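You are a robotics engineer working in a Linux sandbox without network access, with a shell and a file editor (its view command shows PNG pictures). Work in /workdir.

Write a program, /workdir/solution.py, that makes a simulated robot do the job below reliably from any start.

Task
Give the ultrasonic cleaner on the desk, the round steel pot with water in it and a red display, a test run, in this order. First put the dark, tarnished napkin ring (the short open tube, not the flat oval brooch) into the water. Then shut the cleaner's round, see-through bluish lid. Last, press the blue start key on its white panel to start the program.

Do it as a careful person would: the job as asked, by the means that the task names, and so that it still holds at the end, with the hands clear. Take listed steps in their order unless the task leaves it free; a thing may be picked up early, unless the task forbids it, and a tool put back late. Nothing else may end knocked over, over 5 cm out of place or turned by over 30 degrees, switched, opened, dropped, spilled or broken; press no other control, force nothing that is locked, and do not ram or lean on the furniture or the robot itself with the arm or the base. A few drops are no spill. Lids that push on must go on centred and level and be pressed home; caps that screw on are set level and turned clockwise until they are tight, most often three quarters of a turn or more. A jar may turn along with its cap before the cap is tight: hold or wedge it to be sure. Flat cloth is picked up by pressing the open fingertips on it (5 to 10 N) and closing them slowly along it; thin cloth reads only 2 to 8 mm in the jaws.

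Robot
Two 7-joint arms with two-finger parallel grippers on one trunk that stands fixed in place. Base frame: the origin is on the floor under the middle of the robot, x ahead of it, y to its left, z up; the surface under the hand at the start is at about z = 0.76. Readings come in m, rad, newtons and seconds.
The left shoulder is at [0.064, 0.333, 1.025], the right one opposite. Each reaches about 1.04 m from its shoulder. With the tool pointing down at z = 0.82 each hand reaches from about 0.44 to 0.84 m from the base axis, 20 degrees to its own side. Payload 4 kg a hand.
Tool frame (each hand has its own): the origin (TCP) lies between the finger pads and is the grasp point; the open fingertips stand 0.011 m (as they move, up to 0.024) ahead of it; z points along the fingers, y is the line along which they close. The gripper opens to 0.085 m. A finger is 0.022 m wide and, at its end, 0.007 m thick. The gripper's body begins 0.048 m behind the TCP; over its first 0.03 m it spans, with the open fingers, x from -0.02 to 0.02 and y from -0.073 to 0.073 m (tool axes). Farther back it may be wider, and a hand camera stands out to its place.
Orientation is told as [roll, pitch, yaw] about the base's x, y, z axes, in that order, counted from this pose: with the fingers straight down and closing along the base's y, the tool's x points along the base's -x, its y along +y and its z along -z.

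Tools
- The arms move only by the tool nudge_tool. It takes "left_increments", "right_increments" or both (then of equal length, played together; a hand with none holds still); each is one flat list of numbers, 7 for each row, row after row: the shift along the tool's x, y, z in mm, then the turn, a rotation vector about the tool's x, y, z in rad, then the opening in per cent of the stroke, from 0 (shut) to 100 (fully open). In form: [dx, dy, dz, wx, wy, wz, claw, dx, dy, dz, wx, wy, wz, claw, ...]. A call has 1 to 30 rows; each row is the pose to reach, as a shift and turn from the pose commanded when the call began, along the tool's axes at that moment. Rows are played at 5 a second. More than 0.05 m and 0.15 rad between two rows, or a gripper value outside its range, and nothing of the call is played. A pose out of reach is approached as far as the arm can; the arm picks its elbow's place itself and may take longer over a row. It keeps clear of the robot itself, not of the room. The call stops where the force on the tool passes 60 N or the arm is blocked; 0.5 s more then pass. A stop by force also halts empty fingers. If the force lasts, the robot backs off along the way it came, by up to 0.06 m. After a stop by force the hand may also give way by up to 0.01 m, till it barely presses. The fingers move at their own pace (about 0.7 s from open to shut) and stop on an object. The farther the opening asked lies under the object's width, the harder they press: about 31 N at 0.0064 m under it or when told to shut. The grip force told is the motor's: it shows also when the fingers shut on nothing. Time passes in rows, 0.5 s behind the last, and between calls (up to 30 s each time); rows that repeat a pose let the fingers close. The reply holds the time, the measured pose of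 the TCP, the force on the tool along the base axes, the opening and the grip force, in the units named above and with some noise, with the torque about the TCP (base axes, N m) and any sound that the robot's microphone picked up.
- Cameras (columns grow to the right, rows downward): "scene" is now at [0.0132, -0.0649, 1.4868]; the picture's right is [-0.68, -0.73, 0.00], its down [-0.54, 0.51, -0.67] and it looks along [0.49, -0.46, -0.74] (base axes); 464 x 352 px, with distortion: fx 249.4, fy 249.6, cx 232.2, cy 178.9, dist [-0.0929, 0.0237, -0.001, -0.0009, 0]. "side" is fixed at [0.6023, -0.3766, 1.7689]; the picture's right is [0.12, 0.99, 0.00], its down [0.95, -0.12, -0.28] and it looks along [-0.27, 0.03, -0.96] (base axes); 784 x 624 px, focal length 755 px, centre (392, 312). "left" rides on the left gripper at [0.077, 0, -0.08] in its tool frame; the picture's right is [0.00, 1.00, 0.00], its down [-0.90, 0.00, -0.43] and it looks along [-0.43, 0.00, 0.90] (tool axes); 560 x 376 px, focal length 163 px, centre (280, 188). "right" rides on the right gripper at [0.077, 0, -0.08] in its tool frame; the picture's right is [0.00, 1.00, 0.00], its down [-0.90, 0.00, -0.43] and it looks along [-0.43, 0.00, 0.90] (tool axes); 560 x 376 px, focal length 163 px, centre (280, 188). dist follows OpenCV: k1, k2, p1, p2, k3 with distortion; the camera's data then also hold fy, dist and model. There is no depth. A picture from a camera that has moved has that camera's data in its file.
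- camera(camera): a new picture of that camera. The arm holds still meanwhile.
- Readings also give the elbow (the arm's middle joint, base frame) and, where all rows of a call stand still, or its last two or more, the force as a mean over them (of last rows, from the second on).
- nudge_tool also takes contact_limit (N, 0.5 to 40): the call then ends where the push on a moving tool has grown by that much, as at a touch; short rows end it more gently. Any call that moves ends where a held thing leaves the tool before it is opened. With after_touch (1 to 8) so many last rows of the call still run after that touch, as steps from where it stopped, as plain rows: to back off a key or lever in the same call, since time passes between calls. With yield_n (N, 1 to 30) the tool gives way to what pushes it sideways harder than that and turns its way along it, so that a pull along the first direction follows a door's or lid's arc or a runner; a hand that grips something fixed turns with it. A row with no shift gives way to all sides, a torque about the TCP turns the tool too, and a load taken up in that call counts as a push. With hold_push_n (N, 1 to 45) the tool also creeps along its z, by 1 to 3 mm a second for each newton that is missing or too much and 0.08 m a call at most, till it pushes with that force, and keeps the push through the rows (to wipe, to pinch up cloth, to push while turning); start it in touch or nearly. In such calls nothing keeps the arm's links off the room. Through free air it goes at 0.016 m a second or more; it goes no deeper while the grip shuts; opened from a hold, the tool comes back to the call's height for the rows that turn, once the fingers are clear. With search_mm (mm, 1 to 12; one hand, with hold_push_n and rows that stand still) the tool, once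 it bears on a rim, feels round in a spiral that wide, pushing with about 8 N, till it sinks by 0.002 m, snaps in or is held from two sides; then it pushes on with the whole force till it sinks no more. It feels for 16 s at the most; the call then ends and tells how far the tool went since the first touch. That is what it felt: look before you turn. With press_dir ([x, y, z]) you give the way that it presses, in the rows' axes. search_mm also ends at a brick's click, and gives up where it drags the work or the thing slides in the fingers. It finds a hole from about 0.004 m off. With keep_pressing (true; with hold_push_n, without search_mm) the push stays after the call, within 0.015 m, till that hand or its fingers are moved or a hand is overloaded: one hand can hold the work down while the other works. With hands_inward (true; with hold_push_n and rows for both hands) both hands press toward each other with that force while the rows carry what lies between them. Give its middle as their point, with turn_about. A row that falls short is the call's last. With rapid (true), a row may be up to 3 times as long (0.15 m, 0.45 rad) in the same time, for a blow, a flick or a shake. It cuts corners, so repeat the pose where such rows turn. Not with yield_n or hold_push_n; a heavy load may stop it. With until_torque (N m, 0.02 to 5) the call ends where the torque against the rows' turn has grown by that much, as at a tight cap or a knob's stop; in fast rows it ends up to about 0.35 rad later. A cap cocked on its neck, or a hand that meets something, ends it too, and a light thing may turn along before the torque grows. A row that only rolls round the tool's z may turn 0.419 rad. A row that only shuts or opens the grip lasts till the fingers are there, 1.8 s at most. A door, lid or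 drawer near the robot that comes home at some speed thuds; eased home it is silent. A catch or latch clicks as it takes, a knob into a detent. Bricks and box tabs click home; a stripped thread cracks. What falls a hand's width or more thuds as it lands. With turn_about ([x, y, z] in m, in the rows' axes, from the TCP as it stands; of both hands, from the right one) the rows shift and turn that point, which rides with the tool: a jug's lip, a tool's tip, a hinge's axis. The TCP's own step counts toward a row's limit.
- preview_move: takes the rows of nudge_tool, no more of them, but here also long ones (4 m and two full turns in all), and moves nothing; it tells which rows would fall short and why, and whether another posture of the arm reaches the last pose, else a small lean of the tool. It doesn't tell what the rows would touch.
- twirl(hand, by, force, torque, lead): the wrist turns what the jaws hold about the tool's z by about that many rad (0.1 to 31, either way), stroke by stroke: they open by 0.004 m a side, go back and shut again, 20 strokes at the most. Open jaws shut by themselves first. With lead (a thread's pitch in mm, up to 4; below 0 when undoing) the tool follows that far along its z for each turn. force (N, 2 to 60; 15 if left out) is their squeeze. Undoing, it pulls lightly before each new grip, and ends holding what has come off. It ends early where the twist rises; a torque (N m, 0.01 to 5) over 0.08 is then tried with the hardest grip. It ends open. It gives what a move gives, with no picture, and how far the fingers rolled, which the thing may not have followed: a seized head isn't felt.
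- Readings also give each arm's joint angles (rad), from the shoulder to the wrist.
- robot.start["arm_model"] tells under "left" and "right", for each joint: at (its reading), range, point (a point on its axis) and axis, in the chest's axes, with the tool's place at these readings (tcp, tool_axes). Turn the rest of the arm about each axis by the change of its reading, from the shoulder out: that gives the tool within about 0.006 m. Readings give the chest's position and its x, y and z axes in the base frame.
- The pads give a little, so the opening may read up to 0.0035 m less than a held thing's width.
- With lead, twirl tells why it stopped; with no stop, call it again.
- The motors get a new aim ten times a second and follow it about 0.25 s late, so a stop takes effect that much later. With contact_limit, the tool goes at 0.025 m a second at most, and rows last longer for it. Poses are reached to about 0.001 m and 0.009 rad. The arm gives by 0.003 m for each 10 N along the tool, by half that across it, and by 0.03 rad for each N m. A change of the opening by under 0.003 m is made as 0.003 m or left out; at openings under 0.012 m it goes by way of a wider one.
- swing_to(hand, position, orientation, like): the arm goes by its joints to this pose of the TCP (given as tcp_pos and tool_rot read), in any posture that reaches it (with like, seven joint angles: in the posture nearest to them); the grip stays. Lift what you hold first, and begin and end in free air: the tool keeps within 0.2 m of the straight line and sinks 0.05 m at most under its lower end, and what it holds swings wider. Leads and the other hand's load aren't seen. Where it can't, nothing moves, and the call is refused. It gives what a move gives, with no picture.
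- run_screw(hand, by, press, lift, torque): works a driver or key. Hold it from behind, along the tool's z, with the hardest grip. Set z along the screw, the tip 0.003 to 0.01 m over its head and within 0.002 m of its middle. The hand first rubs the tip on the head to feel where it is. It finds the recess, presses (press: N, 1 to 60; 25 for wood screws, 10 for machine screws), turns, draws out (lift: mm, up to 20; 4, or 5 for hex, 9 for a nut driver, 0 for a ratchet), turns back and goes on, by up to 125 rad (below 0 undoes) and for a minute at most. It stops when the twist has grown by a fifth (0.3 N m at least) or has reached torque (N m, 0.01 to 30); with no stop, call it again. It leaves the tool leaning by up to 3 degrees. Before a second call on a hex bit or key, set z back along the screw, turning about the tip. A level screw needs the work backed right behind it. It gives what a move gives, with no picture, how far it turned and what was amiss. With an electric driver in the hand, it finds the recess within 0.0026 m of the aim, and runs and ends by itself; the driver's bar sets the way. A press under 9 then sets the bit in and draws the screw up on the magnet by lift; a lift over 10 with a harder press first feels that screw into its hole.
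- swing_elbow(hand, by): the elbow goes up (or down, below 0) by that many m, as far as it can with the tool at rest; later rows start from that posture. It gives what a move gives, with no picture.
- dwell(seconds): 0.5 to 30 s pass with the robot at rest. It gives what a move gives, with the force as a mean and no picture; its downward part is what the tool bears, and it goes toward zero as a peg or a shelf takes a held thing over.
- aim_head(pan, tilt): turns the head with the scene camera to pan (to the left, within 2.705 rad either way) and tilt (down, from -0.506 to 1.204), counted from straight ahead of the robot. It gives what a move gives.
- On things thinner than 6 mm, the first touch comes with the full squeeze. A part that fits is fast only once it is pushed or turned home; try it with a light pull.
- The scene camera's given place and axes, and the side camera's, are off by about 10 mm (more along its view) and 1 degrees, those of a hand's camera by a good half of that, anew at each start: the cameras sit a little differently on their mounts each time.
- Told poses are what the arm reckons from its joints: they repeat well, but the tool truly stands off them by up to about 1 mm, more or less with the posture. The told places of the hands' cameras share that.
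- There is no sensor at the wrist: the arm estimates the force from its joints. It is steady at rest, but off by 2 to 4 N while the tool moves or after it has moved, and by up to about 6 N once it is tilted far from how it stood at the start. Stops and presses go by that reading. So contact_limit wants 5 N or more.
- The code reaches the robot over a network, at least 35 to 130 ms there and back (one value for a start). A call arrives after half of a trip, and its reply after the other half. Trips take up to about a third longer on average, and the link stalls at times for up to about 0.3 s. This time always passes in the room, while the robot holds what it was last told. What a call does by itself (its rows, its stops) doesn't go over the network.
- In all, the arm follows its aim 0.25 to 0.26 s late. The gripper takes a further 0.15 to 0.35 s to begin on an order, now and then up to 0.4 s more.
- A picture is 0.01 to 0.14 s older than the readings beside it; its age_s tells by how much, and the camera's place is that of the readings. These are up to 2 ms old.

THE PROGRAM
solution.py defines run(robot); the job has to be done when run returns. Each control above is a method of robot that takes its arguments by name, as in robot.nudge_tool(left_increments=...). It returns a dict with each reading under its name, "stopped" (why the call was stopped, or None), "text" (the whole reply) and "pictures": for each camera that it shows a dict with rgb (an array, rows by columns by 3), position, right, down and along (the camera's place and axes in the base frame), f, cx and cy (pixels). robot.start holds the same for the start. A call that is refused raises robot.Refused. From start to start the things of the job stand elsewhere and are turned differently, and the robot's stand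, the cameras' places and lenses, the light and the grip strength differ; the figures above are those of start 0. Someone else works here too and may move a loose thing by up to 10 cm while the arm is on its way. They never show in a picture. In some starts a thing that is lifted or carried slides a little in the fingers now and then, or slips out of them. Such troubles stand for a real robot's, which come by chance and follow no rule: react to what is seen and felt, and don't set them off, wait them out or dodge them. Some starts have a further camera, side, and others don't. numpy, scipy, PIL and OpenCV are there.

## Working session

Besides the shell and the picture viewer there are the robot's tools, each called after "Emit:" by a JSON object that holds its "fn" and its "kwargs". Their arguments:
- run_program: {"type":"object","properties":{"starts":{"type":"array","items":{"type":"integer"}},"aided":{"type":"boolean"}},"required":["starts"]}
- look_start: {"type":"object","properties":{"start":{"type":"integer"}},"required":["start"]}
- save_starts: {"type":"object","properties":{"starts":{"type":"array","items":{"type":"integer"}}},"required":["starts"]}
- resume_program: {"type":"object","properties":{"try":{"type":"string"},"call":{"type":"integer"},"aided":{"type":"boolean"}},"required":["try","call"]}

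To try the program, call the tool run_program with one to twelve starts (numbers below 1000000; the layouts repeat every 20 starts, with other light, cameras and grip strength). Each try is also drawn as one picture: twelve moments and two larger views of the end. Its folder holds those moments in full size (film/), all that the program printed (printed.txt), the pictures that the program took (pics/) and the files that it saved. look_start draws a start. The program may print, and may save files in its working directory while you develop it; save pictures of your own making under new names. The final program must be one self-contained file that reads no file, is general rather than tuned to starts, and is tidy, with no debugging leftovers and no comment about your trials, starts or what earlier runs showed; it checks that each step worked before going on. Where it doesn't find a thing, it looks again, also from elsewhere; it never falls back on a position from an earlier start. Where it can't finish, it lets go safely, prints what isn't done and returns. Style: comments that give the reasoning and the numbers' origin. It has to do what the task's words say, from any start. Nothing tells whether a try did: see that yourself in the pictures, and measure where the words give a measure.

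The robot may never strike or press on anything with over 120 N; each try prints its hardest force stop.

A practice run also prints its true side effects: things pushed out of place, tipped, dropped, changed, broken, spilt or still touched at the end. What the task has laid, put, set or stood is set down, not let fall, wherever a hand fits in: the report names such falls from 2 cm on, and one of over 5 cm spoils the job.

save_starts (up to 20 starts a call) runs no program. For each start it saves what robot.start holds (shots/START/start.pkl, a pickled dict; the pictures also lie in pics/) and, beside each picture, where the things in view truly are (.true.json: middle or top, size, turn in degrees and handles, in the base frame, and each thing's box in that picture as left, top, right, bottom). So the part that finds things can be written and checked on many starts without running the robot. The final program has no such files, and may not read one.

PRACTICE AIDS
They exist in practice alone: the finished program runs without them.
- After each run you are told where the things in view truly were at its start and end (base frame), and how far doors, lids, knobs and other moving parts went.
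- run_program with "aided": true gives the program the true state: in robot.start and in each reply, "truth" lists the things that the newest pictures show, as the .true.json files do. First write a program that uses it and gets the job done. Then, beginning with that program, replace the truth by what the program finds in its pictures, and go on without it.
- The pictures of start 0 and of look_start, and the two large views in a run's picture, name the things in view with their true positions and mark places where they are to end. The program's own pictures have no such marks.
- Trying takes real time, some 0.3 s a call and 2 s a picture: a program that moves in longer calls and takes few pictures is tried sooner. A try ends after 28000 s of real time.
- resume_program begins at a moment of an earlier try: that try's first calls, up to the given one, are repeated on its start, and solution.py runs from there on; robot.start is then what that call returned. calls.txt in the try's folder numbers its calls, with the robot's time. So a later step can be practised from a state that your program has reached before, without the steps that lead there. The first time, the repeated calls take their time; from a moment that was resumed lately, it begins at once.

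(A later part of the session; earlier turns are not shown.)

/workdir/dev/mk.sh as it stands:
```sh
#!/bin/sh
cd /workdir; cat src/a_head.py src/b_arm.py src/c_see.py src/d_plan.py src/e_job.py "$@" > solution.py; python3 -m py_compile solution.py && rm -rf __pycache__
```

Emit:
{"fn": "run_program", "kwargs": {"starts": [9,16,36,10], "aided": true}}

```text
start 9: the program ran to its end; ended at 177 s after 95 calls; force stops 0; side effects: none; picture: runs/019_start9/film.png
truly, at the start (base frame, m): napkin ring middle [0.507, -0.224, 0.773], turned 78.0 degrees; ultrasonic bath top [0.46, -0.474, 0.825], turned 180.0 degrees; ultrasonic cleaner lid middle [0.46, -0.559, 0.954], turned to 105.0 degrees (shut 0.0, open 105.0); ultrasonic cleaner start key middle [0.428, -0.396, 0.823], slid to -0.0 (shut 0.0, open 0.003); silver cleaner cap middle [0.315, -0.394, 0.881], turned 180.0 degrees; ultrasonic cleaner middle [0.46, -0.458, 0.823], turned 180.0 degrees; ultrasonic cleaner plug middle [0.46, -0.662, 0.827], turned -180.0 degrees; silver cleaner bottle middle [0.315, -0.394, 0.823], turned 180.0 degrees; ultrasonic cleaner cord middle [0.454, -0.599, 0.769]; brooch middle [0.4, -0.274, 0.767], turned 90.0 degrees; cell charger plug middle [0.72, -0.662, 0.827], turned -180.0 degrees; cell charger middle [0.72, -0.489, 0.774], turned 180.0 degrees; rechargeable cell middle [0.693, -0.314, 0.77], turned 180.0 degrees; cell charger cord middle [0.726, -0.612, 0.769]
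truly, at the end (base frame, m): napkin ring middle [0.449, -0.467, 0.838], turned 105.0 degrees; ultrasonic bath top [0.46, -0.474, 0.825], turned 180.0 degrees; ultrasonic cleaner lid middle [0.46, -0.559, 0.954], turned to 105.0 degrees (shut 0.0, open 105.0); ultrasonic cleaner start key middle [0.428, -0.396, 0.823], slid to -0.0 (shut 0.0, open 0.003); silver cleaner cap middle [0.315, -0.394, 0.881], turned 180.0 degrees; brooch middle [0.4, -0.274, 0.767], turned 90.0 degrees; silver cleaner bottle middle [0.315, -0.394, 0.823], turned 180.0 degrees; ultrasonic cleaner middle [0.46, -0.458, 0.823], turned 180.0 degrees
truly, parts that move: ultrasonic cleaner lid turns from 0 (shut) to 105 (open) degrees: 105 at the start, 105 to 105 on the way, 105 at the end; ultrasonic cleaner start key slides from 0 (shut) to 3 (open) mm: -0 at the start, -0 to -0 on the way, -0 at the end; telephone key erase slides from 0 (shut) to 3 (open) mm: -0 at the start, -0 to -0 on the way, -0 at the end; telephone key nine slides from 0 (shut) to 3 (open) mm: -0 at the start, -0 to -0 on the way, -0 at the end; telephone key six slides from 0 (shut) to 3 (open) mm: -0 at the start, -0 to -0 on the way, -0 at the end; telephone key zero slides from 0 (shut) to 3 (open) mm: -0 at the start, -0 to -0 on the way, -0 at the end; desk right side top drawer slides from 0 (shut) to 449 (open) mm: 0 at the start, 0 to 0 on the way, 0 at the end; telephone key three slides from 0 (shut) to 3 (open) mm: -0 at the start, -0 to -0 on the way, -0 at the end
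   [put_ring_in_water/x_sd] REFUSED swing_to it found no way there; nothing moved
   #59 [ring_in_water/in_water/look_at]  ['heard: thud']
The ring is in the water, the lid is shut and the cleaner is running.

start 16: the program ran to its end; ended at 387 s after 203 calls; force stops 0; side effects: none; picture: runs/019_start16/film.png
truly, at the start (base frame, m): napkin ring middle [0.535, 0.098, 0.773], turned -62.0 degrees; ultrasonic bath top [0.731, -0.081, 0.825], turned -135.0 degrees; ultrasonic cleaner lid middle [0.791, -0.141, 0.954], turned to 105.0 degrees (shut 0.0, open 105.0); ultrasonic cleaner start key middle [0.653, -0.048, 0.823], slid to -0.0 (shut 0.0, open 0.003); silver cleaner cap middle [0.572, -0.127, 0.881], turned -135.0 degrees
truly, at the end (base frame, m): napkin ring middle [0.719, -0.077, 0.838], turned -154.0 degrees; ultrasonic bath top [0.731, -0.081, 0.825], turned -135.0 degrees; ultrasonic cleaner lid middle [0.791, -0.141, 0.954], turned to 105.0 degrees (shut 0.0, open 105.0); ultrasonic cleaner start key middle [0.653, -0.048, 0.823], slid to -0.0 (shut 0.0, open 0.003); silver cleaner cap middle [0.572, -0.127, 0.881], turned -135.0 degrees; silver cleaner bottle middle [0.572, -0.127, 0.823], turned -135.0 degrees
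truly, parts that move: ultrasonic cleaner lid turns from 0 (shut) to 105 (open) degrees: 105 at the start, 105 to 105 on the way, 105 at the end; ultrasonic cleaner start key slides from 0 (shut) to 3 (open) mm: -0 at the start, -0 to -0 on the way, -0 at the end; desk right side top drawer slides from 0 (shut) to 449 (open) mm: 0 at the start, 0 to 0 on the way, 0 at the end; telephone key erase slides from 0 (shut) to 3 (open) mm: -0 at the start, -0 to -0 on the way, -0 at the end; telephone key nine slides from 0 (shut) to 3 (open) mm: -0 at the start, -0 to -0 on the way, -0 at the end; telephone key zero slides from 0 (shut) to 3 (open) mm: -0 at the start, -0 to -0 on the way, -0 at the end; telephone key six slides from 0 (shut) to 3 (open) mm: -0 at the start, -0 to -0 on the way, -0 at the end; telephone key eight slides from 0 (shut) to 3 (open) mm: -0 at the start, -0 to -0 on the way, -0 at the end
   #73 [ring_in_water/in_water/look_at]  ['heard: thud, thud']
The ring is in the water, the lid is shut and the cleaner is running.

start 36: the program ran to its end; ended at 335 s after 184 calls; force stops 0; side effects: none; picture: runs/019_start36/film.png
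truly, at the start (base frame, m): napkin ring middle [0.535, 0.098, 0.773], turned -62.0 degrees; ultrasonic bath top [0.731, -0.081, 0.825], turned -135.0 degrees; ultrasonic cleaner lid middle [0.791, -0.141, 0.954], turned to 105.0 degrees (shut 0.0, open 105.0); ultrasonic cleaner start key middle [0.653, -0.048, 0.823], slid to -0.0 (shut 0.0, open 0.003); silver cleaner cap middle [0.572, -0.127, 0.881], turned -135.0 degrees; silver cleaner bottle middle [0.572, -0.127, 0.823], turned -135.0 degrees; brooch middle [0.547, 0.018, 0.767], turned 135.0 degrees; ultrasonic cleaner middle [0.719, -0.069, 0.823], turned -135.0 degrees
truly, at the end (base frame, m): napkin ring middle [0.74, -0.093, 0.838], turned -22.0 degrees; ultrasonic bath top [0.731, -0.081, 0.825], turned -135.0 degrees; ultrasonic cleaner lid middle [0.791, -0.141, 0.954], turned to 105.0 degrees (shut 0.0, open 105.0); ultrasonic cleaner start key middle [0.653, -0.048, 0.823], slid to -0.0 (shut 0.0, open 0.003); silver cleaner cap middle [0.572, -0.127, 0.881], turned -135.0 degrees; silver cleaner bottle middle [0.572, -0.127, 0.823], turned -135.0 degrees
truly, parts that move: ultrasonic cleaner lid turns from 0 (shut) to 105 (open) degrees: 105 at the start, 105 to 105 on the way, 105 at the end; ultrasonic cleaner start key slides from 0 (shut) to 3 (open) mm: -0 at the start, -0 to -0 on the way, -0 at the end; desk right side top drawer slides from 0 (shut) to 449 (open) mm: 0 at the start, 0 to 0 on the way, 0 at the end; telephone key erase slides from 0 (shut) to 3 (open) mm: -0 at the start, -0 to -0 on the way, -0 at the end; telephone key nine slides from 0 (shut) to 3 (open) mm: -0 at the start, -0 to -0 on the way, -0 at the end; telephone key six slides from 0 (shut) to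 3 (open) mm: -0 at the start, -0 to -0 on the way, -0 at the end; telephone key zero slides from 0 (shut) to 3 (open) mm: -0 at the start, -0 to -0 on the way, -0 at the end; telephone key eight slides from 0 (shut) to 3 (open) mm: -0 at the start, -0 to -0 on the way, -0 at the end
   #54 [ring_in_water/in_water/look_at]  ['heard: thud, thud']
The ring is in the water, the lid is shut and the cleaner is running.

start 10: the program ran to its end; ended at 514 s after 309 calls; force stops 0; side effects: napkin ring was dropped, not set down; napkin ring was let fall 9 cm into its place; picture: runs/019_start10/film.png
truly, at the start (base frame, m): napkin ring middle [0.528, -0.095, 0.773], turned -89.0 degrees; ultrasonic bath top [0.46, -0.474, 0.825], turned 180.0 degrees; ultrasonic cleaner lid middle [0.46, -0.559, 0.954], turned to 105.0 degrees (shut 0.0, open 105.0); ultrasonic cleaner start key middle [0.428, -0.396, 0.823], slid to -0.0 (shut 0.0, open 0.003); silver cleaner cap middle [0.315, -0.394, 0.881], turned 180.0 degrees; silver cleaner bottle middle [0.315, -0.394, 0.823], turned 180.0 degrees; brooch middle [0.4, -0.274, 0.767], turned 90.0 degrees; ultrasonic cleaner middle [0.46, -0.458, 0.823], turned 180.0 degrees
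truly, at the end (base frame, m): napkin ring middle [0.473, -0.612, 0.777], turned -84.0 degrees; ultrasonic bath top [0.46, -0.474, 0.825], turned 180.0 degrees; ultrasonic cleaner lid middle [0.46, -0.559, 0.954], turned to 105.0 degrees (shut 0.0, open 105.0); ultrasonic cleaner start key middle [0.428, -0.396, 0.823], slid to -0.0 (shut 0.0, open 0.003); silver cleaner cap middle [0.315, -0.394, 0.881], turned 180.0 degrees; brooch middle [0.4, -0.274, 0.767], turned 90.0 degrees; silver cleaner bottle middle [0.315, -0.394, 0.823], turned 180.0 degrees; ultrasonic cleaner middle [0.46, -0.458, 0.823], turned 180.0 degrees
truly, parts that move: ultrasonic cleaner lid turns from 0 (shut) to 105 (open) degrees: 105 at the start, 105 to 105 on the way, 105 at the end; ultrasonic cleaner start key slides from 0 (shut) to 3 (open) mm: -0 at the start, -0 to -0 on the way, -0 at the end; telephone key erase slides from 0 (shut) to 3 (open) mm: -0 at the start, -0 to -0 on the way, -0 at the end; telephone key nine slides from 0 (shut) to 3 (open) mm: -0 at the start, -0 to -0 on the way, -0 at the end; telephone key six slides from 0 (shut) to 3 (open) mm: -0 at the start, -0 to -0 on the way, -0 at the end; telephone key zero slides from 0 (shut) to 3 (open) mm: -0 at the start, -0 to -0 on the way, -0 at the end; desk right side top drawer slides from 0 (shut) to 449 (open) mm: 0 at the start, 0 to 0 on the way, 0 at the end; telephone key eight slides from 0 (shut) to 3 (open) mm: -0 at the start, -0 to -0 on the way, -0 at the end
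   #51 [put_ring_in_water/x_sd] stopped (right hand): the held thing left the tool; the commanded pose []
   #86 [ring_in_water/in_water/look_at]  ['heard: thud']
   #110 [g_in_water/x_su/stand_up/carry] stopped (right hand): the held thing left the tool; the commanded pose ['heard: thud']
   #128 [g_in_water/x_su/stand_up/carry] stopped in row 5 (right hand): the held thing left the tool; the comma ['heard: thud']
Stopped, as the napkin ring was not found in a place where the hand can take it. Not done: put the ring into the water, shut the lid, start the program.
```

```bash
cd /workdir && for s in 9 16 36 10; do echo == $s; grep -v -e ring_in_water: runs/019_start$s/log.txt | cut -c1-130 | head -70; done
```

```text
== 9
9 fit_cleaner: 14/6 lid 105 shift [1.5 0.9] err [ 1.8 -0.6] 1.1
10 spot_rings: 1 tilt 0 (true 0) err [-1.8 -1.1 -0.5] new=0 | 1 tilt 0 (true 0) err [-218.2 -453.6   -0.5] new=0
13 cheapest: take the ring right lean 0 twist -17 room 113.6 loc [268.1 -51.7  32.5]
14 move_ring: 0.67 tilt 0 (true 0) err [ 0.7 -3.3 -0.5]
14 grip: 0 -> 7.3
   [put_ring_in_water/x_sd] REFUSED swing_to it found no way there; nothing moved
   #59 [ring_in_water/in_water/look_at]  ['heard: thud']
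18 spot_rings: 4 tilt 0 (true 0) err [ 5.7 -2.1 -8.5] new=1 | 1 tilt 0 (true 0) err [-280.2 -306.5   -8.5] new=0
21 fit_ring: 0.51 tilt 0 (true 0) err [ 1.  -1.9 -8.5]
21 cheapest: take the ring right lean 0 twist -44 room 139.4 loc [ 115.2 -249.2   32.5]
22 move_ring: 0.57 tilt 0 (true 0) err [-4.1  0.8 -8.5]
22 grip: 0 -> 7.5
22 cheapest: go into the pot right lean 0 twist 75 room 9.8 loc [-3.6 -2.4 97.9]
23 fit_cleaner: 2/1 lid 105 shift [ 1.7 -1.7] err [ 3.5 -2.2] 2.2
   #88 [lower] touch []
23 lower: True dz -8.1 open 7.3
== 16
9 fit_cleaner: 16/6 lid 105 shift [ 2.1 -0.5] err [1.6 1.4] 0.2
10 spot_rings: 1 tilt 0 (true 0) err [-0.8 -0.6 -0.5] new=0 | 2 tilt 0 (true 0) err [273.  145.5  -0.5] new=0
13 cheapest: take the ring right lean 0 twist 13 room 128.2 loc [283.7  16.   32.5]
14 move_ring: 0.73 tilt 0 (true 0) err [ 0.9  0.7 -0.5]
14 grip: 0 -> 0.0
15 spot_rings: 4 tilt 0 (true 0) err [ 1.4  1.7 -0.5] new=1
18 fit_ring: 0.70 tilt 0 (true 0) err [ 0.4  1.7 -0.5]
18 cheapest: take the ring right lean 0 twist 46 room 193.9 loc [337.1   9.2  32.5]
19 move_ring: 0.75 tilt 0 (true 0) err [-0.3  1.7 -0.5]
19 grip: 0 -> 6.8
   #69 [x_sd] touch []
   #73 [ring_in_water/in_water/look_at]  ['heard: thud, thud']
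23 spot_rings: 2 tilt 0 (true 90) err [-450.8 -277.9   -8.5] new=0 | 2 tilt 0 (true 90) err [-141.7   83.3   -8.5] new=0
32 fit_cleaner: 17/6 lid 105 shift [ 4.7 -7.5] err [ 1.7 -1.6] -0.2
36 spot_rings: none
37 spot_rings: none
38 spot_rings: 2 tilt 0 (true 90) err [-166.9   55.4   -8.5] new=0
42 spot_rings: 4 tilt 90 (true 90) err [5.8 5.9 1. ] new=1 | 2 tilt 0 (true 90) err [-170.9   55.4   -8.5] new=0
45 fit_ring: 0.49 tilt 90 (true 90) err [2.  1.6 1. ]
45 cheapest: take the fallen ring left lean 49 twist 16 room 146.6 loc [  12.2 -334.4   41.9]
46 move_ring: 0.68 tilt 90 (true 90) err [-0.2 -2.6  1. ]
46 grip: 0 -> 25.3
46 cheapest: stand the ring up left lean 52 twist -28 room 99.3 loc [297.  -11.4  41.9]
   #167 [lower] touch []
46 lower: True dz -2.5 open 25.3
47 spot_rings: 4 tilt 0 (true 0) err [-0.7  1.5 -0.5] new=1 | 2 tilt 0 (true 0) err [263.1  65.4  -0.5] new=0
50 fit_ring: 0.70 tilt 0 (true 0) err [ 0.5  1.5 -0.5]
50 cheapest: take the ring right lean 0 twist 31 room 129.2 loc [280.7 -44.   32.5]
51 move_ring: 0.75 tilt 0 (true 0) err [ 0.1  1.7 -0.5]
51 grip: 0 -> 7.3
51 cheapest: go into the pot right lean 4 twist 60 room 13.0 loc [  0.1  -5.1 100.6]
52 fit_cleaner: 2/1 lid 105 shift [-0.9  3.6] err [0.9 2.1] 0.6
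   #196 [lower] touch []
52 lower: True dz -0.5 open 7.3
== 36
9 fit_cleaner: 17/6 lid 105 shift [0.2 0.5] err [ 1.1 -0.8] -0.0
10 spot_rings: 1 tilt 0 (true 0) err [-0.4 -2.  -0.5] new=0 | 2 tilt 0 (true 0) err [277.9 115.   -0.5] new=0
13 cheapest: take the ring right lean 0 twist 46 room 107.1 loc [252.    0.4  32.5]
14 move_ring: 0.72 tilt 0 (true 0) err [ 0.6  0.4 -0.5]
14 grip: 0 -> 6.7
   #50 [x_sd] touch []
   #54 [ring_in_water/in_water/look_at]  ['heard: thud, thud']
18 spot_rings: 2 tilt 0 (true 90) err [-179.5 -247.5   -8.5] new=0
24 fit_cleaner: 16/6 lid 105 shift [ 1.6 -0.5] err [2.2 1.2] 1.4
28 spot_rings: 2 tilt 0 (true 90) err [ -44.7 -577.3   -8.5] new=0
32 spot_rings: none
33 spot_rings: 2 tilt 0 (true 90) err [-146.8 -222.8   -8.5] new=0
37 spot_rings: 4 tilt 90 (true 90) err [6.7 3.  1. ] new=1 | 2 tilt 0 (true 90) err [-174.  -252.7   -8.5] new=0
40 fit_ring: 0.59 tilt 90 (true 90) err [1.2 2.  1. ]
40 cheapest: take the fallen ring left lean 48 twist 10 room 352.2 loc [ 201.9 -553.6   42.1]
41 move_ring: 0.86 tilt 90 (true 90) err [ 0.7 -1.4  1. ]
41 grip: 0 -> 25.3
41 cheapest: stand the ring up left lean 52 twist 28 room 187.9 loc [313.1 -20.2  41.9]
   #148 [lower] touch []
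41 lower: True dz 1.4 open 25.3
42 spot_rings: 4 tilt 0 (true 0) err [ 1.6 -0.  -0.5] new=1 | 2 tilt 0 (true 0) err [291.   71.3  -0.5] new=0
45 fit_ring: 0.61 tilt 0 (true 0) err [ 1.1 -0.  -0.5]
45 cheapest: take the ring right lean 0 twist -17 room 167.3 loc [323.6 -18.5  32.5]
46 move_ring: 0.70 tilt 0 (true 0) err [ 1.9 -0.  -0.5]
46 grip: 0 -> 7.2
46 cheapest: go into the pot right lean 3 twist -0 room 10.1 loc [ 3.3 -1.9 98.8]
47 fit_cleaner: 2/1 lid 105 shift [ 0.5 -0.9] err [2.8 0.3] -1.4
   #177 [lower] touch []
47 lower: True dz -0.4 open 7.2
== 10
9 fit_cleaner: 16/6 lid 105 shift [ 3.2 -4. ] err [ 1.9 -0.3] 2.0
10 spot_rings: 1 tilt 0 (true 0) err [-3.9 -0.7 -0.5] new=0 | 2 tilt 0 (true 0) err [-100.5 -557.9   -0.5] new=0
13 cheapest: take the ring right lean 0 twist 32 room 238.6 loc [365.7 -94.4  32.5]
14 move_ring: 0.78 tilt 0 (true 0) err [ 2.1 -1.6 -0.5]
14 grip: 0 -> 7.3
   #51 [put_ring_in_water/x_sd] stopped (right hand): the held thing left the tool; the commanded pose []
18 spot_rings: 4 tilt 0 (true 180) err [-3.5  3.8 -0.5] new=1 | 2 tilt 0 (true 180) err [-265.6 -420.2   -0.5] new=0
21 fit_ring: 0.61 tilt 0 (true 180) err [ 0.7  1.  -0.5]
21 cheapest: take the ring right lean 0 twist -29 room 174.8 loc [ 223.6 -249.1   32.5]
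22 move_ring: 0.74 tilt 0 (true 180) err [ 0.4 -2.  -0.5]
22 grip: 0 -> 7.3
   #82 [x_sd] touch []
   #86 [ring_in_water/in_water/look_at]  ['heard: thud']
26 spot_rings: 4 tilt 90 (true 90) err [3.  2.9 1. ] new=1 | 2 tilt 0 (true 90) err [-292.5 -251.9   -8.5] new=0
29 fit_ring: 0.52 tilt 90 (true 90) err [ 0.7 -2.9  1. ]
29 cheapest: take the fallen ring right lean 0 twist -24 room 152.5 loc [  61.4 -261.    52.1]
30 move_ring: 0.65 tilt 90 (true 90) err [ 0.  -6.1  1. ]
30 grip: 0 -> 25.2
30 cheapest: stand the ring up right lean 52 twist 27 room 187.8 loc [310.6  12.8  41.9]
   #110 [g_in_water/x_su/stand_up/carry] stopped (right hand): the held thing left the tool; the commanded pose ['heard: thud']
31 spot_rings: 4 tilt 90 (true 90) err [1.9 1.5 1. ] new=1 | 2 tilt 0 (true 90) err [-104.6 -153.2   -8.5] new=0
34 fit_ring: 0.52 tilt 90 (true 90) err [ 1.5 -0.7  1. ]
34 cheapest: take the fallen ring right lean 23 twist 3 room 21.5 loc [-22.8 -98.6  49.7]
35 move_ring: 0.72 tilt 90 (true 90) err [ 2.2 -2.7  1. ]
35 grip: 0 -> 25.5
35 cheapest: stand the ring up right lean 52 twist 28 room 191.2 loc [311.6 -78.1  41.9]
   #128 [g_in_water/x_su/stand_up/carry] stopped in row 5 (right hand): the held thing left the tool; the comma ['heard: thud']
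36 spot_rings: 4 tilt 0 (true 166) err [10.4 -2.2 -4.5] new=1 | 1 tilt 0 (true 166) err [295.2 292.6  -4.5] new=0
39 fit_ring: 0.34 tilt 0 (true 166) err [ 2.3 -1.8 -4.5]
40 spot_rings: 1 tilt 0 (true 166) err [-236.4  269.4   -4.5] new=0
44 spot_rings: none
45 spot_rings: 1 tilt 0 (true 166) err [-25.6 -34.2  -4.5] new=0
49 spot_rings: 1 tilt 0 (true 166) err [255.3 297.9  -4.5] new=0
53 spot_rings: 1 tilt 0 (true 166) err [239.3 309.9  -4.5] new=0
57 spot_rings: 2 tilt 0 (true 166) err [251.3 293.9  -4.5] new=0 | 1 tilt 0 (true 166) err [10.4 -2.2 -4.5] new=0
64 spot_rings: 1 tilt 0 (true 166) err [  6.4 -10.2  -4.5] new=1 | 1 tilt 90 (true 166) err [246.  209.9   5. ] new=1
67 fit_ring: 0.34 tilt 0 (true 166) err [ 1.9 -2.2 -4.5]
68 spot_rings: none
69 spot_rings: none
70 spot_rings: 4 tilt 0 (true 166) err [10.4 -2.2 -4.5] new=1 | 1 tilt 0 (true 166) err [-49.5 -40.9  -4.5] new=0
73 fit_ring: 0.34 tilt 0 (true 166) err [ 2.3 -2.2 -4.5]
74 spot_rings: 1 tilt 0 (true 166) err [-236.4  269.4   -4.5] new=0
78 spot_rings: none
79 spot_rings: 2 tilt 90 (true 166) err [ -9.6 -34.2   5. ] new=1
82 fit_ring: 0.27 tilt 74 (true 166) err [11.4 25.9 70. ]
83 spot_rings: 2 tilt 0 (true 166) err [255.3 297.9  -4.5] new=0
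87 spot_rings: 1 tilt 0 (true 166) err [239.3 309.9  -4.5] new=0
91 spot_rings: 2 tilt 0 (true 166) err [251.3 293.9  -4.5] new=0 | 1 tilt 0 (true 166) err [10.4 -2.2 -4.5] new=0
98 spot_rings: 1 tilt 0 (true 166) err [  6.4 -10.2  -4.5] new=1 | 1 tilt 90 (true 166) err [246.  209.9   5. ] new=1
101 fit_ring: 0.34 tilt 0 (true 166) err [ 2.3 -2.  -4.5]
102 spot_rings: none
103 spot_rings: none
104 spot_rings: 4 tilt 0 (true 166) err [10.4 -2.2 -4.5] new=1 | 1 tilt 0 (true 166) err [-45.5 -40.9  -4.5] new=0
107 fit_ring: 0.33 tilt 0 (true 166) err [ 2.1 -2.5 -4.5]
```

```bash
cd /workdir && dev/mk.sh && wc -l solution.py
```

```text
1127 solution.py
```

Emit:
{"fn": "run_program", "kwargs": {"starts": [100,101,102,103,104,105,106,107,108,109]}}

```text
start 100: the program ran to its end; ended at 192 s after 99 calls; force stops 0; side effects: none; picture: runs/020_start100/film.png
truly, at the start (base frame, m): napkin ring middle [0.543, -0.248, 0.773], turned -71.0 degrees; ultrasonic bath top [0.46, -0.474, 0.825], turned -180.0 degrees; ultrasonic cleaner lid middle [0.46, -0.559, 0.954], turned to 105.0 degrees (shut 0.0, open 105.0); ultrasonic cleaner start key middle [0.428, -0.396, 0.823], slid to -0.0 (shut 0.0, open 0.003); silver cleaner cap middle [0.315, -0.394, 0.881], turned -180.0 degrees; silver cleaner bottle middle [0.315, -0.394, 0.823], turned -180.0 degrees; ultrasonic cleaner middle [0.46, -0.457, 0.823], turned -180.0 degrees; ultrasonic cleaner plug middle [0.46, -0.662, 0.827], turned -180.0 degrees; brooch middle [0.4, -0.274, 0.767], turned 90.0 degrees
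truly, at the end (base frame, m): napkin ring middle [0.449, -0.465, 0.838], turned -75.0 degrees; ultrasonic bath top [0.461, -0.473, 0.825], turned 180.0 degrees; ultrasonic cleaner lid middle [0.461, -0.471, 0.89], turned to -0.0 degrees (shut 0.0, open 105.0); ultrasonic cleaner start key middle [0.429, -0.395, 0.823], slid to -0.0 (shut 0.0, open 0.003); silver cleaner cap middle [0.315, -0.394, 0.881], turned -180.0 degrees; brooch middle [0.4, -0.274, 0.767], turned 90.0 degrees; silver cleaner bottle middle [0.315, -0.394, 0.823], turned -180.0 degrees; ultrasonic cleaner middle [0.461, -0.457, 0.823], turned 180.0 degrees
truly, parts that move: ultrasonic cleaner lid turns from 0 (shut) to 105 (open) degrees: 105 at the start, -0 to 105 on the way, -0 at the end; ultrasonic cleaner start key slides from 0 (shut) to 3 (open) mm: -0 at the start, -0 to 2.1 on the way, -0 at the end; telephone key erase slides from 0 (shut) to 3 (open) mm: -0 at the start, -0 to -0 on the way, -0 at the end; telephone key nine slides from 0 (shut) to 3 (open) mm: -0 at the start, -0 to -0 on the way, -0 at the end; telephone key six slides from 0 (shut) to 3 (open) mm: -0 at the start, -0 to -0 on the way, -0 at the end; telephone key zero slides from 0 (shut) to 3 (open) mm: -0 at the start, -0 to -0 on the way, -0 at the end; desk right side top drawer slides from 0 (shut) to 449 (open) mm: 0 at the start, 0 to 0 on the way, 0 at the end
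The ring is in the water, the lid is shut and the cleaner is running.

start 101: the program ran to its end; ended at 206 s after 92 calls; force stops 0; side effects: none; picture: runs/020_start101/film.png
truly, at the start (base frame, m): napkin ring middle [0.595, -0.025, 0.773], turned -124.0 degrees; ultrasonic bath top [0.731, -0.081, 0.825], turned -135.0 degrees; ultrasonic cleaner lid middle [0.791, -0.141, 0.954], turned to 105.0 degrees (shut 0.0, open 105.0); ultrasonic cleaner start key middle [0.653, -0.048, 0.823], slid to -0.0 (shut 0.0, open 0.003); silver cleaner cap middle [0.572, -0.127, 0.881], turned -135.0 degrees; silver cleaner bottle middle [0.572, -0.127, 0.823], turned -135.0 degrees; brooch middle [0.547, 0.018, 0.767], turned 135.0 degrees
truly, at the end (base frame, m): napkin ring middle [0.725, -0.094, 0.838], turned -130.0 degrees; ultrasonic bath top [0.731, -0.081, 0.825], turned -135.0 degrees; ultrasonic cleaner lid middle [0.73, -0.079, 0.89], turned to -0.0 degrees (shut 0.0, open 105.0); ultrasonic cleaner start key middle [0.653, -0.048, 0.823], slid to -0.0 (shut 0.0, open 0.003); silver cleaner cap middle [0.572, -0.127, 0.881], turned -135.0 degrees; silver cleaner bottle middle [0.572, -0.127, 0.823], turned -135.0 degrees
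truly, parts that move: ultrasonic cleaner lid turns from 0 (shut) to 105 (open) degrees: 105 at the start, -0 to 105 on the way, -0 at the end; ultrasonic cleaner start key slides from 0 (shut) to 3 (open) mm: -0 at the start, -0 to 1.5 on the way, -0 at the end; desk right side top drawer slides from 0 (shut) to 449 (open) mm: 0 at the start, 0 to 0 on the way, 0 at the end
The ring is in the water, the lid is shut and the cleaner is running.

start 102: the program ran to its end; ended at 235 s after 115 calls; force stops 0; side effects: none; picture: runs/020_start102/film.png
truly, at the start (base frame, m): napkin ring middle [0.703, 0.335, 0.773], turned -149.0 degrees; ultrasonic bath top [0.731, -0.01, 0.825], turned -135.0 degrees; ultrasonic cleaner lid middle [0.791, -0.07, 0.954], turned to 105.0 degrees (shut 0.0, open 105.0); ultrasonic cleaner start key middle [0.653, 0.023, 0.823], slid to -0.0 (shut 0.0, open 0.003); silver cleaner cap middle [0.572, -0.056, 0.881], turned -135.0 degrees; silver cleaner bottle middle [0.572, -0.056, 0.823], turned -135.0 degrees
truly, at the end (base frame, m): napkin ring middle [0.732, -0.01, 0.838], turned -124.0 degrees; ultrasonic bath top [0.731, -0.01, 0.825], turned -135.0 degrees; ultrasonic cleaner lid middle [0.73, -0.009, 0.89], turned to -0.0 degrees (shut 0.0, open 105.0); ultrasonic cleaner start key middle [0.654, 0.022, 0.823], slid to -0.0 (shut 0.0, open 0.003); silver cleaner cap middle [0.572, -0.056, 0.881], turned -135.0 degrees; silver cleaner bottle middle [0.572, -0.056, 0.823], turned -135.0 degrees
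truly, parts that move: ultrasonic cleaner lid turns from 0 (shut) to 105 (open) degrees: 105 at the start, -0 to 105 on the way, -0 at the end; ultrasonic cleaner start key slides from 0 (shut) to 3 (open) mm: -0 at the start, -0 to 1.5 on the way, -0 at the end; telephone key erase slides from 0 (shut) to 3 (open) mm: -0 at the start, -0 to -0 on the way, -0 at the end; telephone key nine slides from 0 (shut) to 3 (open) mm: -0 at the start, -0 to -0 on the way, -0 at the end; telephone key six slides from 0 (shut) to 3 (open) mm: -0 at the start, -0 to -0 on the way, -0 at the end; telephone key zero slides from 0 (shut) to 3 (open) mm: -0 at the start, -0 to -0 on the way, -0 at the end; telephone key three slides from 0 (shut) to 3 (open) mm: -0 at the start, -0 to -0 on the way, -0 at the end; telephone key eight slides from 0 (shut) to 3 (open) mm: -0 at the start, -0 to -0 on the way, -0 at the end
The ring is in the water, the lid is shut and the cleaner is running.

start 103: the program ran to its end; ended at 243 s after 116 calls; force stops 0; side effects: none; picture: runs/020_start103/film.png
truly, at the start (base frame, m): napkin ring middle [0.567, 0.298, 0.773], turned 101.0 degrees; ultrasonic bath top [0.696, -0.045, 0.825], turned -135.0 degrees; ultrasonic cleaner lid middle [0.756, -0.105, 0.954], turned to 105.0 degrees (shut 0.0, open 105.0); ultrasonic cleaner start key middle [0.618, -0.013, 0.823], slid to -0.0 (shut 0.0, open 0.003); silver cleaner cap middle [0.537, -0.091, 0.881], turned -135.0 degrees; brooch middle [0.512, 0.054, 0.767], turned 135.0 degrees; silver cleaner bottle middle [0.537, -0.091, 0.823], turned -135.0 degrees
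truly, at the end (base frame, m): napkin ring middle [0.69, -0.048, 0.838], turned 10.0 degrees; ultrasonic bath top [0.696, -0.045, 0.825], turned -135.0 degrees; ultrasonic cleaner lid middle [0.695, -0.044, 0.89], turned to -0.0 degrees (shut 0.0, open 105.0); ultrasonic cleaner start key middle [0.618, -0.013, 0.823], slid to -0.0 (shut 0.0, open 0.003); silver cleaner cap middle [0.537, -0.091, 0.881], turned -135.0 degrees; silver cleaner bottle middle [0.537, -0.091, 0.823], turned -135.0 degrees
truly, parts that move: ultrasonic cleaner lid turns from 0 (shut) to 105 (open) degrees: 105 at the start, -0 to 105 on the way, -0 at the end; ultrasonic cleaner start key slides from 0 (shut) to 3 (open) mm: -0 at the start, -0 to 2.4 on the way, -0 at the end; telephone key erase slides from 0 (shut) to 3 (open) mm: -0 at the start, -0 to -0 on the way, -0 at the end; telephone key nine slides from 0 (shut) to 3 (open) mm: -0 at the start, -0 to -0 on the way, -0 at the end; telephone key six slides from 0 (shut) to 3 (open) mm: -0 at the start, -0 to -0 on the way, -0 at the end; telephone key zero slides from 0 (shut) to 3 (open) mm: -0 at the start, -0 to -0 on the way, -0 at the end; telephone key three slides from 0 (shut) to 3 (open) mm: -0 at the start, -0 to -0 on the way, -0 at the end; desk right side top drawer slides from 0 (shut) to 449 (open) mm: 0 at the start, 0 to 0 on the way, 0 at the end
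The ring is in the water, the lid is shut and the cleaner is running.

start 104: the program ran to its end; ended at 239 s after 115 calls; force stops 0; side effects: none; picture: runs/020_start104/film.png
truly, at the start (base frame, m): napkin ring middle [0.458, 0.113, 0.773], turned 127.0 degrees; ultrasonic bath top [0.731, -0.01, 0.825], turned -135.0 degrees; ultrasonic cleaner lid middle [0.791, -0.07, 0.954], turned to 105.0 degrees (shut 0.0, open 105.0); ultrasonic cleaner start key middle [0.653, 0.023, 0.823], slid to -0.0 (shut 0.0, open 0.003); silver cleaner cap middle [0.572, -0.056, 0.881], turned -135.0 degrees; silver cleaner bottle middle [0.572, -0.056, 0.823], turned -135.0 degrees; brooch middle [0.547, 0.089, 0.767], turned 135.0 degrees
truly, at the end (base frame, m): napkin ring middle [0.729, -0.01, 0.838], turned 53.0 degrees; ultrasonic bath top [0.732, -0.01, 0.825], turned -134.0 degrees; ultrasonic cleaner lid middle [0.73, -0.008, 0.89], turned to -0.0 degrees (shut 0.0, open 105.0); ultrasonic cleaner start key middle [0.654, 0.022, 0.823], slid to -0.0 (shut 0.0, open 0.003); silver cleaner cap middle [0.572, -0.056, 0.881], turned -135.0 degrees; silver cleaner bottle middle [0.572, -0.056, 0.823], turned -135.0 degrees
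truly, parts that move: ultrasonic cleaner lid turns from 0 (shut) to 105 (open) degrees: 105 at the start, -0 to 105 on the way, -0 at the end; ultrasonic cleaner start key slides from 0 (shut) to 3 (open) mm: -0 at the start, -0 to 2.1 on the way, -0 at the end; telephone key six slides from 0 (shut) to 3 (open) mm: -0 at the start, -0 to -0 on the way, -0 at the end; telephone key three slides from 0 (shut) to 3 (open) mm: -0 at the start, -0 to -0 on the way, -0 at the end; telephone key two slides from 0 (shut) to 3 (open) mm: -0 at the start, -0 to -0 on the way, -0 at the end; desk right side top drawer slides from 0 (shut) to 449 (open) mm: 0 at the start, 0 to 0 on the way, 0 at the end
The ring is in the water, the lid is shut and the cleaner is running.

start 105: the program ran to its end; ended at 245 s after 116 calls; force stops 0; side effects: none; picture: runs/020_start105/film.png
truly, at the start (base frame, m): napkin ring middle [0.389, 0.181, 0.773], turned 42.0 degrees; ultrasonic bath top [0.696, -0.045, 0.825], turned -135.0 degrees; ultrasonic cleaner lid middle [0.756, -0.105, 0.954], turned to 105.0 degrees (shut 0.0, open 105.0); ultrasonic cleaner start key middle [0.618, -0.013, 0.823], slid to -0.0 (shut 0.0, open 0.003); silver cleaner cap middle [0.537, -0.091, 0.881], turned -135.0 degrees; silver cleaner bottle middle [0.537, -0.091, 0.823], turned -135.0 degrees; brooch middle [0.512, 0.054, 0.767], turned 135.0 degrees; ultrasonic cleaner middle [0.684, -0.034, 0.823], turned -135.0 degrees
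truly, at the end (base frame, m): napkin ring middle [0.688, -0.051, 0.838], turned -22.0 degrees; ultrasonic bath top [0.696, -0.045, 0.825], turned -135.0 degrees; ultrasonic cleaner lid middle [0.695, -0.044, 0.89], turned to -0.0 degrees (shut 0.0, open 105.0); ultrasonic cleaner start key middle [0.618, -0.013, 0.823], slid to -0.0 (shut 0.0, open 0.003); silver cleaner cap middle [0.537, -0.091, 0.881], turned -135.0 degrees; silver cleaner bottle middle [0.537, -0.091, 0.823], turned -135.0 degrees
truly, parts that move: ultrasonic cleaner lid turns from 0 (shut) to 105 (open) degrees: 105 at the start, -0 to 105 on the way, -0 at the end; ultrasonic cleaner start key slides from 0 (shut) to 3 (open) mm: -0 at the start, -0 to 1.9 on the way, -0 at the end; telephone key erase slides from 0 (shut) to 3 (open) mm: -0 at the start, -0 to -0 on the way, -0 at the end; telephone key nine slides from 0 (shut) to 3 (open) mm: -0 at the start, -0 to -0 on the way, -0 at the end; telephone key six slides from 0 (shut) to 3 (open) mm: -0 at the start, -0 to -0 on the way, -0 at the end; telephone key zero slides from 0 (shut) to 3 (open) mm: -0 at the start, -0 to -0 on the way, -0 at the end; telephone key three slides from 0 (shut) to 3 (open) mm: -0 at the start, -0 to -0 on the way, -0 at the end; desk right side top drawer slides from 0 (shut) to 449 (open) mm: 0 at the start, 0 to 0 on the way, 0 at the end
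The ring is in the water, the lid is shut and the cleaner is running.

start 106: the program ran to its end; ended at 252 s after 113 calls; force stops 0; side effects: none; picture: runs/020_start106/film.png
truly, at the start (base frame, m): napkin ring middle [0.784, 0.087, 0.773], turned 28.0 degrees; ultrasonic bath top [0.696, -0.045, 0.825], turned -135.0 degrees; ultrasonic cleaner lid middle [0.756, -0.105, 0.954], turned to 105.0 degrees (shut 0.0, open 105.0); ultrasonic cleaner start key middle [0.618, -0.013, 0.823], slid to -0.0 (shut 0.0, open 0.003); silver cleaner cap middle [0.537, -0.091, 0.881], turned -135.0 degrees; silver cleaner bottle middle [0.537, -0.091, 0.823], turned -135.0 degrees; brooch middle [0.512, 0.054, 0.767], turned 135.0 degrees
truly, at the end (base frame, m): napkin ring middle [0.69, -0.038, 0.838], turned -84.0 degrees; ultrasonic bath top [0.694, -0.044, 0.825], turned -136.0 degrees; ultrasonic cleaner lid middle [0.693, -0.043, 0.89], turned to -0.0 degrees (shut 0.0, open 105.0); ultrasonic cleaner start key middle [0.617, -0.01, 0.823], slid to -0.0 (shut 0.0, open 0.003); silver cleaner cap middle [0.537, -0.091, 0.881], turned -135.0 degrees; silver cleaner bottle middle [0.537, -0.091, 0.823], turned -135.0 degrees
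truly, parts that move: ultrasonic cleaner lid turns from 0 (shut) to 105 (open) degrees: 105 at the start, -0 to 105 on the way, -0 at the end; ultrasonic cleaner start key slides from 0 (shut) to 3 (open) mm: -0 at the start, -0 to 2.2 on the way, -0 at the end; telephone key nine slides from 0 (shut) to 3 (open) mm: -0 at the start, -0 to -0 on the way, -0 at the end; telephone key six slides from 0 (shut) to 3 (open) mm: -0 at the start, -0 to -0 on the way, -0 at the end; telephone key three slides from 0 (shut) to 3 (open) mm: -0 at the start, -0 to -0 on the way, -0 at the end; telephone key eight slides from 0 (shut) to 3 (open) mm: -0 at the start, -0 to -0 on the way, -0 at the end; telephone key erase slides from 0 (shut) to 3 (open) mm: -0 at the start, -0 to -0 on the way, -0 at the end; telephone key zero slides from 0 (shut) to 3 (open) mm: -0 at the start, -0 to -0 on the way, -0 at the end
The ring is in the water, the lid is shut and the cleaner is running.

start 107: the program ran to its end; ended at 193 s after 100 calls; force stops 0; side effects: none; picture: runs/020_start107/film.png
truly, at the start (base frame, m): napkin ring middle [0.469, -0.108, 0.773], turned -35.0 degrees; ultrasonic bath top [0.46, -0.474, 0.825], turned 180.0 degrees; ultrasonic cleaner lid middle [0.46, -0.559, 0.954], turned to 105.0 degrees (shut 0.0, open 105.0); ultrasonic cleaner start key middle [0.428, -0.396, 0.823], slid to -0.0 (shut 0.0, open 0.003); silver cleaner cap middle [0.315, -0.394, 0.881], turned 180.0 degrees; silver cleaner bottle middle [0.315, -0.394, 0.823], turned 180.0 degrees; ultrasonic cleaner middle [0.46, -0.458, 0.823], turned 180.0 degrees
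truly, at the end (base frame, m): napkin ring middle [0.447, -0.468, 0.838], turned 5.0 degrees; ultrasonic bath top [0.46, -0.474, 0.825], turned -180.0 degrees; ultrasonic cleaner lid middle [0.46, -0.472, 0.89], turned to -0.0 degrees (shut 0.0, open 105.0); ultrasonic cleaner start key middle [0.428, -0.396, 0.823], slid to -0.0 (shut 0.0, open 0.003); silver cleaner cap middle [0.315, -0.394, 0.881], turned 180.0 degrees; brooch middle [0.4, -0.274, 0.767], turned 90.0 degrees; silver cleaner bottle middle [0.315, -0.394, 0.823], turned 180.0 degrees; ultrasonic cleaner middle [0.46, -0.457, 0.823], turned -180.0 degrees
truly, parts that move: ultrasonic cleaner lid turns from 0 (shut) to 105 (open) degrees: 105 at the start, -0 to 105 on the way, -0 at the end; ultrasonic cleaner start key slides from 0 (shut) to 3 (open) mm: -0 at the start, -0 to 2.6 on the way, -0 at the end; telephone key erase slides from 0 (shut) to 3 (open) mm: -0 at the start, -0 to -0 on the way, -0 at the end; telephone key nine slides from 0 (shut) to 3 (open) mm: -0 at the start, -0 to -0 on the way, -0 at the end; telephone key six slides from 0 (shut) to 3 (open) mm: -0 at the start, -0 to -0 on the way, -0 at the end; telephone key zero slides from 0 (shut) to 3 (open) mm: -0 at the start, -0 to -0 on the way, -0 at the end; desk right side top drawer slides from 0 (shut) to 449 (open) mm: 0 at the start, 0 to 0 on the way, 0 at the end
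The ring is in the water, the lid is shut and the cleaner is running.

start 108: the program ran to its end; ended at 277 s after 138 calls; force stops 0; side effects: none; picture: runs/020_start108/film.png
truly, at the start (base frame, m): napkin ring middle [0.743, 0.23, 0.773], turned -58.0 degrees; ultrasonic bath top [0.731, -0.01, 0.825], turned -135.0 degrees; ultrasonic cleaner lid middle [0.791, -0.07, 0.954], turned to 105.0 degrees (shut 0.0, open 105.0); ultrasonic cleaner start key middle [0.653, 0.023, 0.823], slid to -0.0 (shut 0.0, open 0.003); silver cleaner cap middle [0.572, -0.056, 0.881], turned -135.0 degrees; silver cleaner bottle middle [0.572, -0.056, 0.823], turned -135.0 degrees
truly, at the end (base frame, m): napkin ring middle [0.731, -0.008, 0.838], turned -140.0 degrees; ultrasonic bath top [0.73, -0.01, 0.825], turned -135.0 degrees; ultrasonic cleaner lid middle [0.729, -0.008, 0.89], turned to -0.0 degrees (shut 0.0, open 105.0); ultrasonic cleaner start key middle [0.652, 0.022, 0.823], slid to -0.0 (shut 0.0, open 0.003); silver cleaner cap middle [0.572, -0.056, 0.881], turned -135.0 degrees; silver cleaner bottle middle [0.572, -0.056, 0.823], turned -135.0 degrees
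truly, parts that move: ultrasonic cleaner lid turns from 0 (shut) to 105 (open) degrees: 105 at the start, -0 to 105 on the way, -0 at the end; ultrasonic cleaner start key slides from 0 (shut) to 3 (open) mm: -0 at the start, -0 to 2.6 on the way, -0 at the end; telephone key erase slides from 0 (shut) to 3 (open) mm: -0 at the start, -0 to -0 on the way, -0 at the end; telephone key nine slides from 0 (shut) to 3 (open) mm: -0 at the start, -0 to -0 on the way, -0 at the end; telephone key six slides from 0 (shut) to 3 (open) mm: -0 at the start, -0 to -0 on the way, -0 at the end; telephone key zero slides from 0 (shut) to 3 (open) mm: -0 at the start, -0 to -0 on the way, -0 at the end; telephone key three slides from 0 (shut) to 3 (open) mm: -0 at the start, -0 to -0 on the way, -0 at the end; telephone key eight slides from 0 (shut) to 3 (open) mm: -0 at the start, -0 to -0 on the way, -0 at the end
The ring is in the water, the lid is shut and the cleaner is running.

start 109: the program ran to its end; ended at 190 s after 99 calls; force stops 0; side effects: none; picture: runs/020_start109/film.png
truly, at the start (base frame, m): napkin ring middle [0.507, -0.224, 0.773], turned 78.0 degrees; ultrasonic bath top [0.46, -0.474, 0.825], turned -180.0 degrees; ultrasonic cleaner lid middle [0.46, -0.559, 0.954], turned to 105.0 degrees (shut 0.0, open 105.0); ultrasonic cleaner start key middle [0.428, -0.396, 0.823], slid to -0.0 (shut 0.0, open 0.003); silver cleaner cap middle [0.315, -0.394, 0.881], turned -180.0 degrees; ultrasonic cleaner middle [0.46, -0.457, 0.823], turned -180.0 degrees; silver cleaner bottle middle [0.315, -0.394, 0.823], turned -180.0 degrees; ultrasonic cleaner plug middle [0.46, -0.662, 0.827], turned -180.0 degrees; ultrasonic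 cleaner cord middle [0.454, -0.598, 0.769]; brooch middle [0.4, -0.274, 0.767], turned 90.0 degrees
truly, at the end (base frame, m): napkin ring middle [0.45, -0.468, 0.838], turned 78.0 degrees; ultrasonic bath top [0.46, -0.474, 0.825], turned -180.0 degrees; ultrasonic cleaner lid middle [0.46, -0.472, 0.89], turned to -0.0 degrees (shut 0.0, open 105.0); ultrasonic cleaner start key middle [0.428, -0.396, 0.823], slid to -0.0 (shut 0.0, open 0.003); silver cleaner cap middle [0.315, -0.394, 0.881], turned -180.0 degrees; brooch middle [0.4, -0.274, 0.767], turned 90.0 degrees; silver cleaner bottle middle [0.315, -0.394, 0.823], turned -180.0 degrees; ultrasonic cleaner middle [0.46, -0.458, 0.823], turned -180.0 degrees
truly, parts that move: ultrasonic cleaner lid turns from 0 (shut) to 105 (open) degrees: 105 at the start, -0 to 105 on the way, -0 at the end; ultrasonic cleaner start key slides from 0 (shut) to 3 (open) mm: -0 at the start, -0 to 2.7 on the way, -0 at the end; telephone key erase slides from 0 (shut) to 3 (open) mm: -0 at the start, -0 to -0 on the way, -0 at the end; telephone key nine slides from 0 (shut) to 3 (open) mm: -0 at the start, -0 to -0 on the way, -0 at the end; telephone key six slides from 0 (shut) to 3 (open) mm: -0 at the start, -0 to -0 on the way, -0 at the end; telephone key zero slides from 0 (shut) to 3 (open) mm: -0 at the start, -0 to -0 on the way, -0 at the end; desk right side top drawer slides from 0 (shut) to 449 (open) mm: 0 at the start, 0 to 0 on the way, 0 at the end
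The ring is in the water, the lid is shut and the cleaner is running.
```

```bash
cd /workdir && cp solution.py dev/sol_v1.py; ls runs/020_start101 runs/020_start101/film; ls runs/020_start101/pics | tail -6; tail -14 runs/020_start101/calls.txt | cut -c1-220
```

```text
runs/020_start101:
calls.txt
film
film.png
pics
printed.txt
solution.py

runs/020_start101/film:
00_0s.png
01_16s.png
02_32s.png
03_46s.png
04_64s.png
05_85s.png
06_96s.png
07_118s.png
08_137s.png
09_155s.png
10_188s.png
11_206s.png
103_right.json
103_right.png
110_right.json
110_right.png
113_right.json
113_right.png
79 178.1 s swing_to
80 178.2 s camera
81 180.0 s nudge_tool
82 184.2 s swing_to
83 188.4 s swing_to
84 190.3 s swing_to
85 192.6 s nudge_tool
86 192.7 s camera
87 195.9 s nudge_tool
88 196.8 s nudge_tool
89 196.9 s camera
90 198.9 s nudge_tool
91 202.9 s swing_to
92 206.4 s swing_to
```

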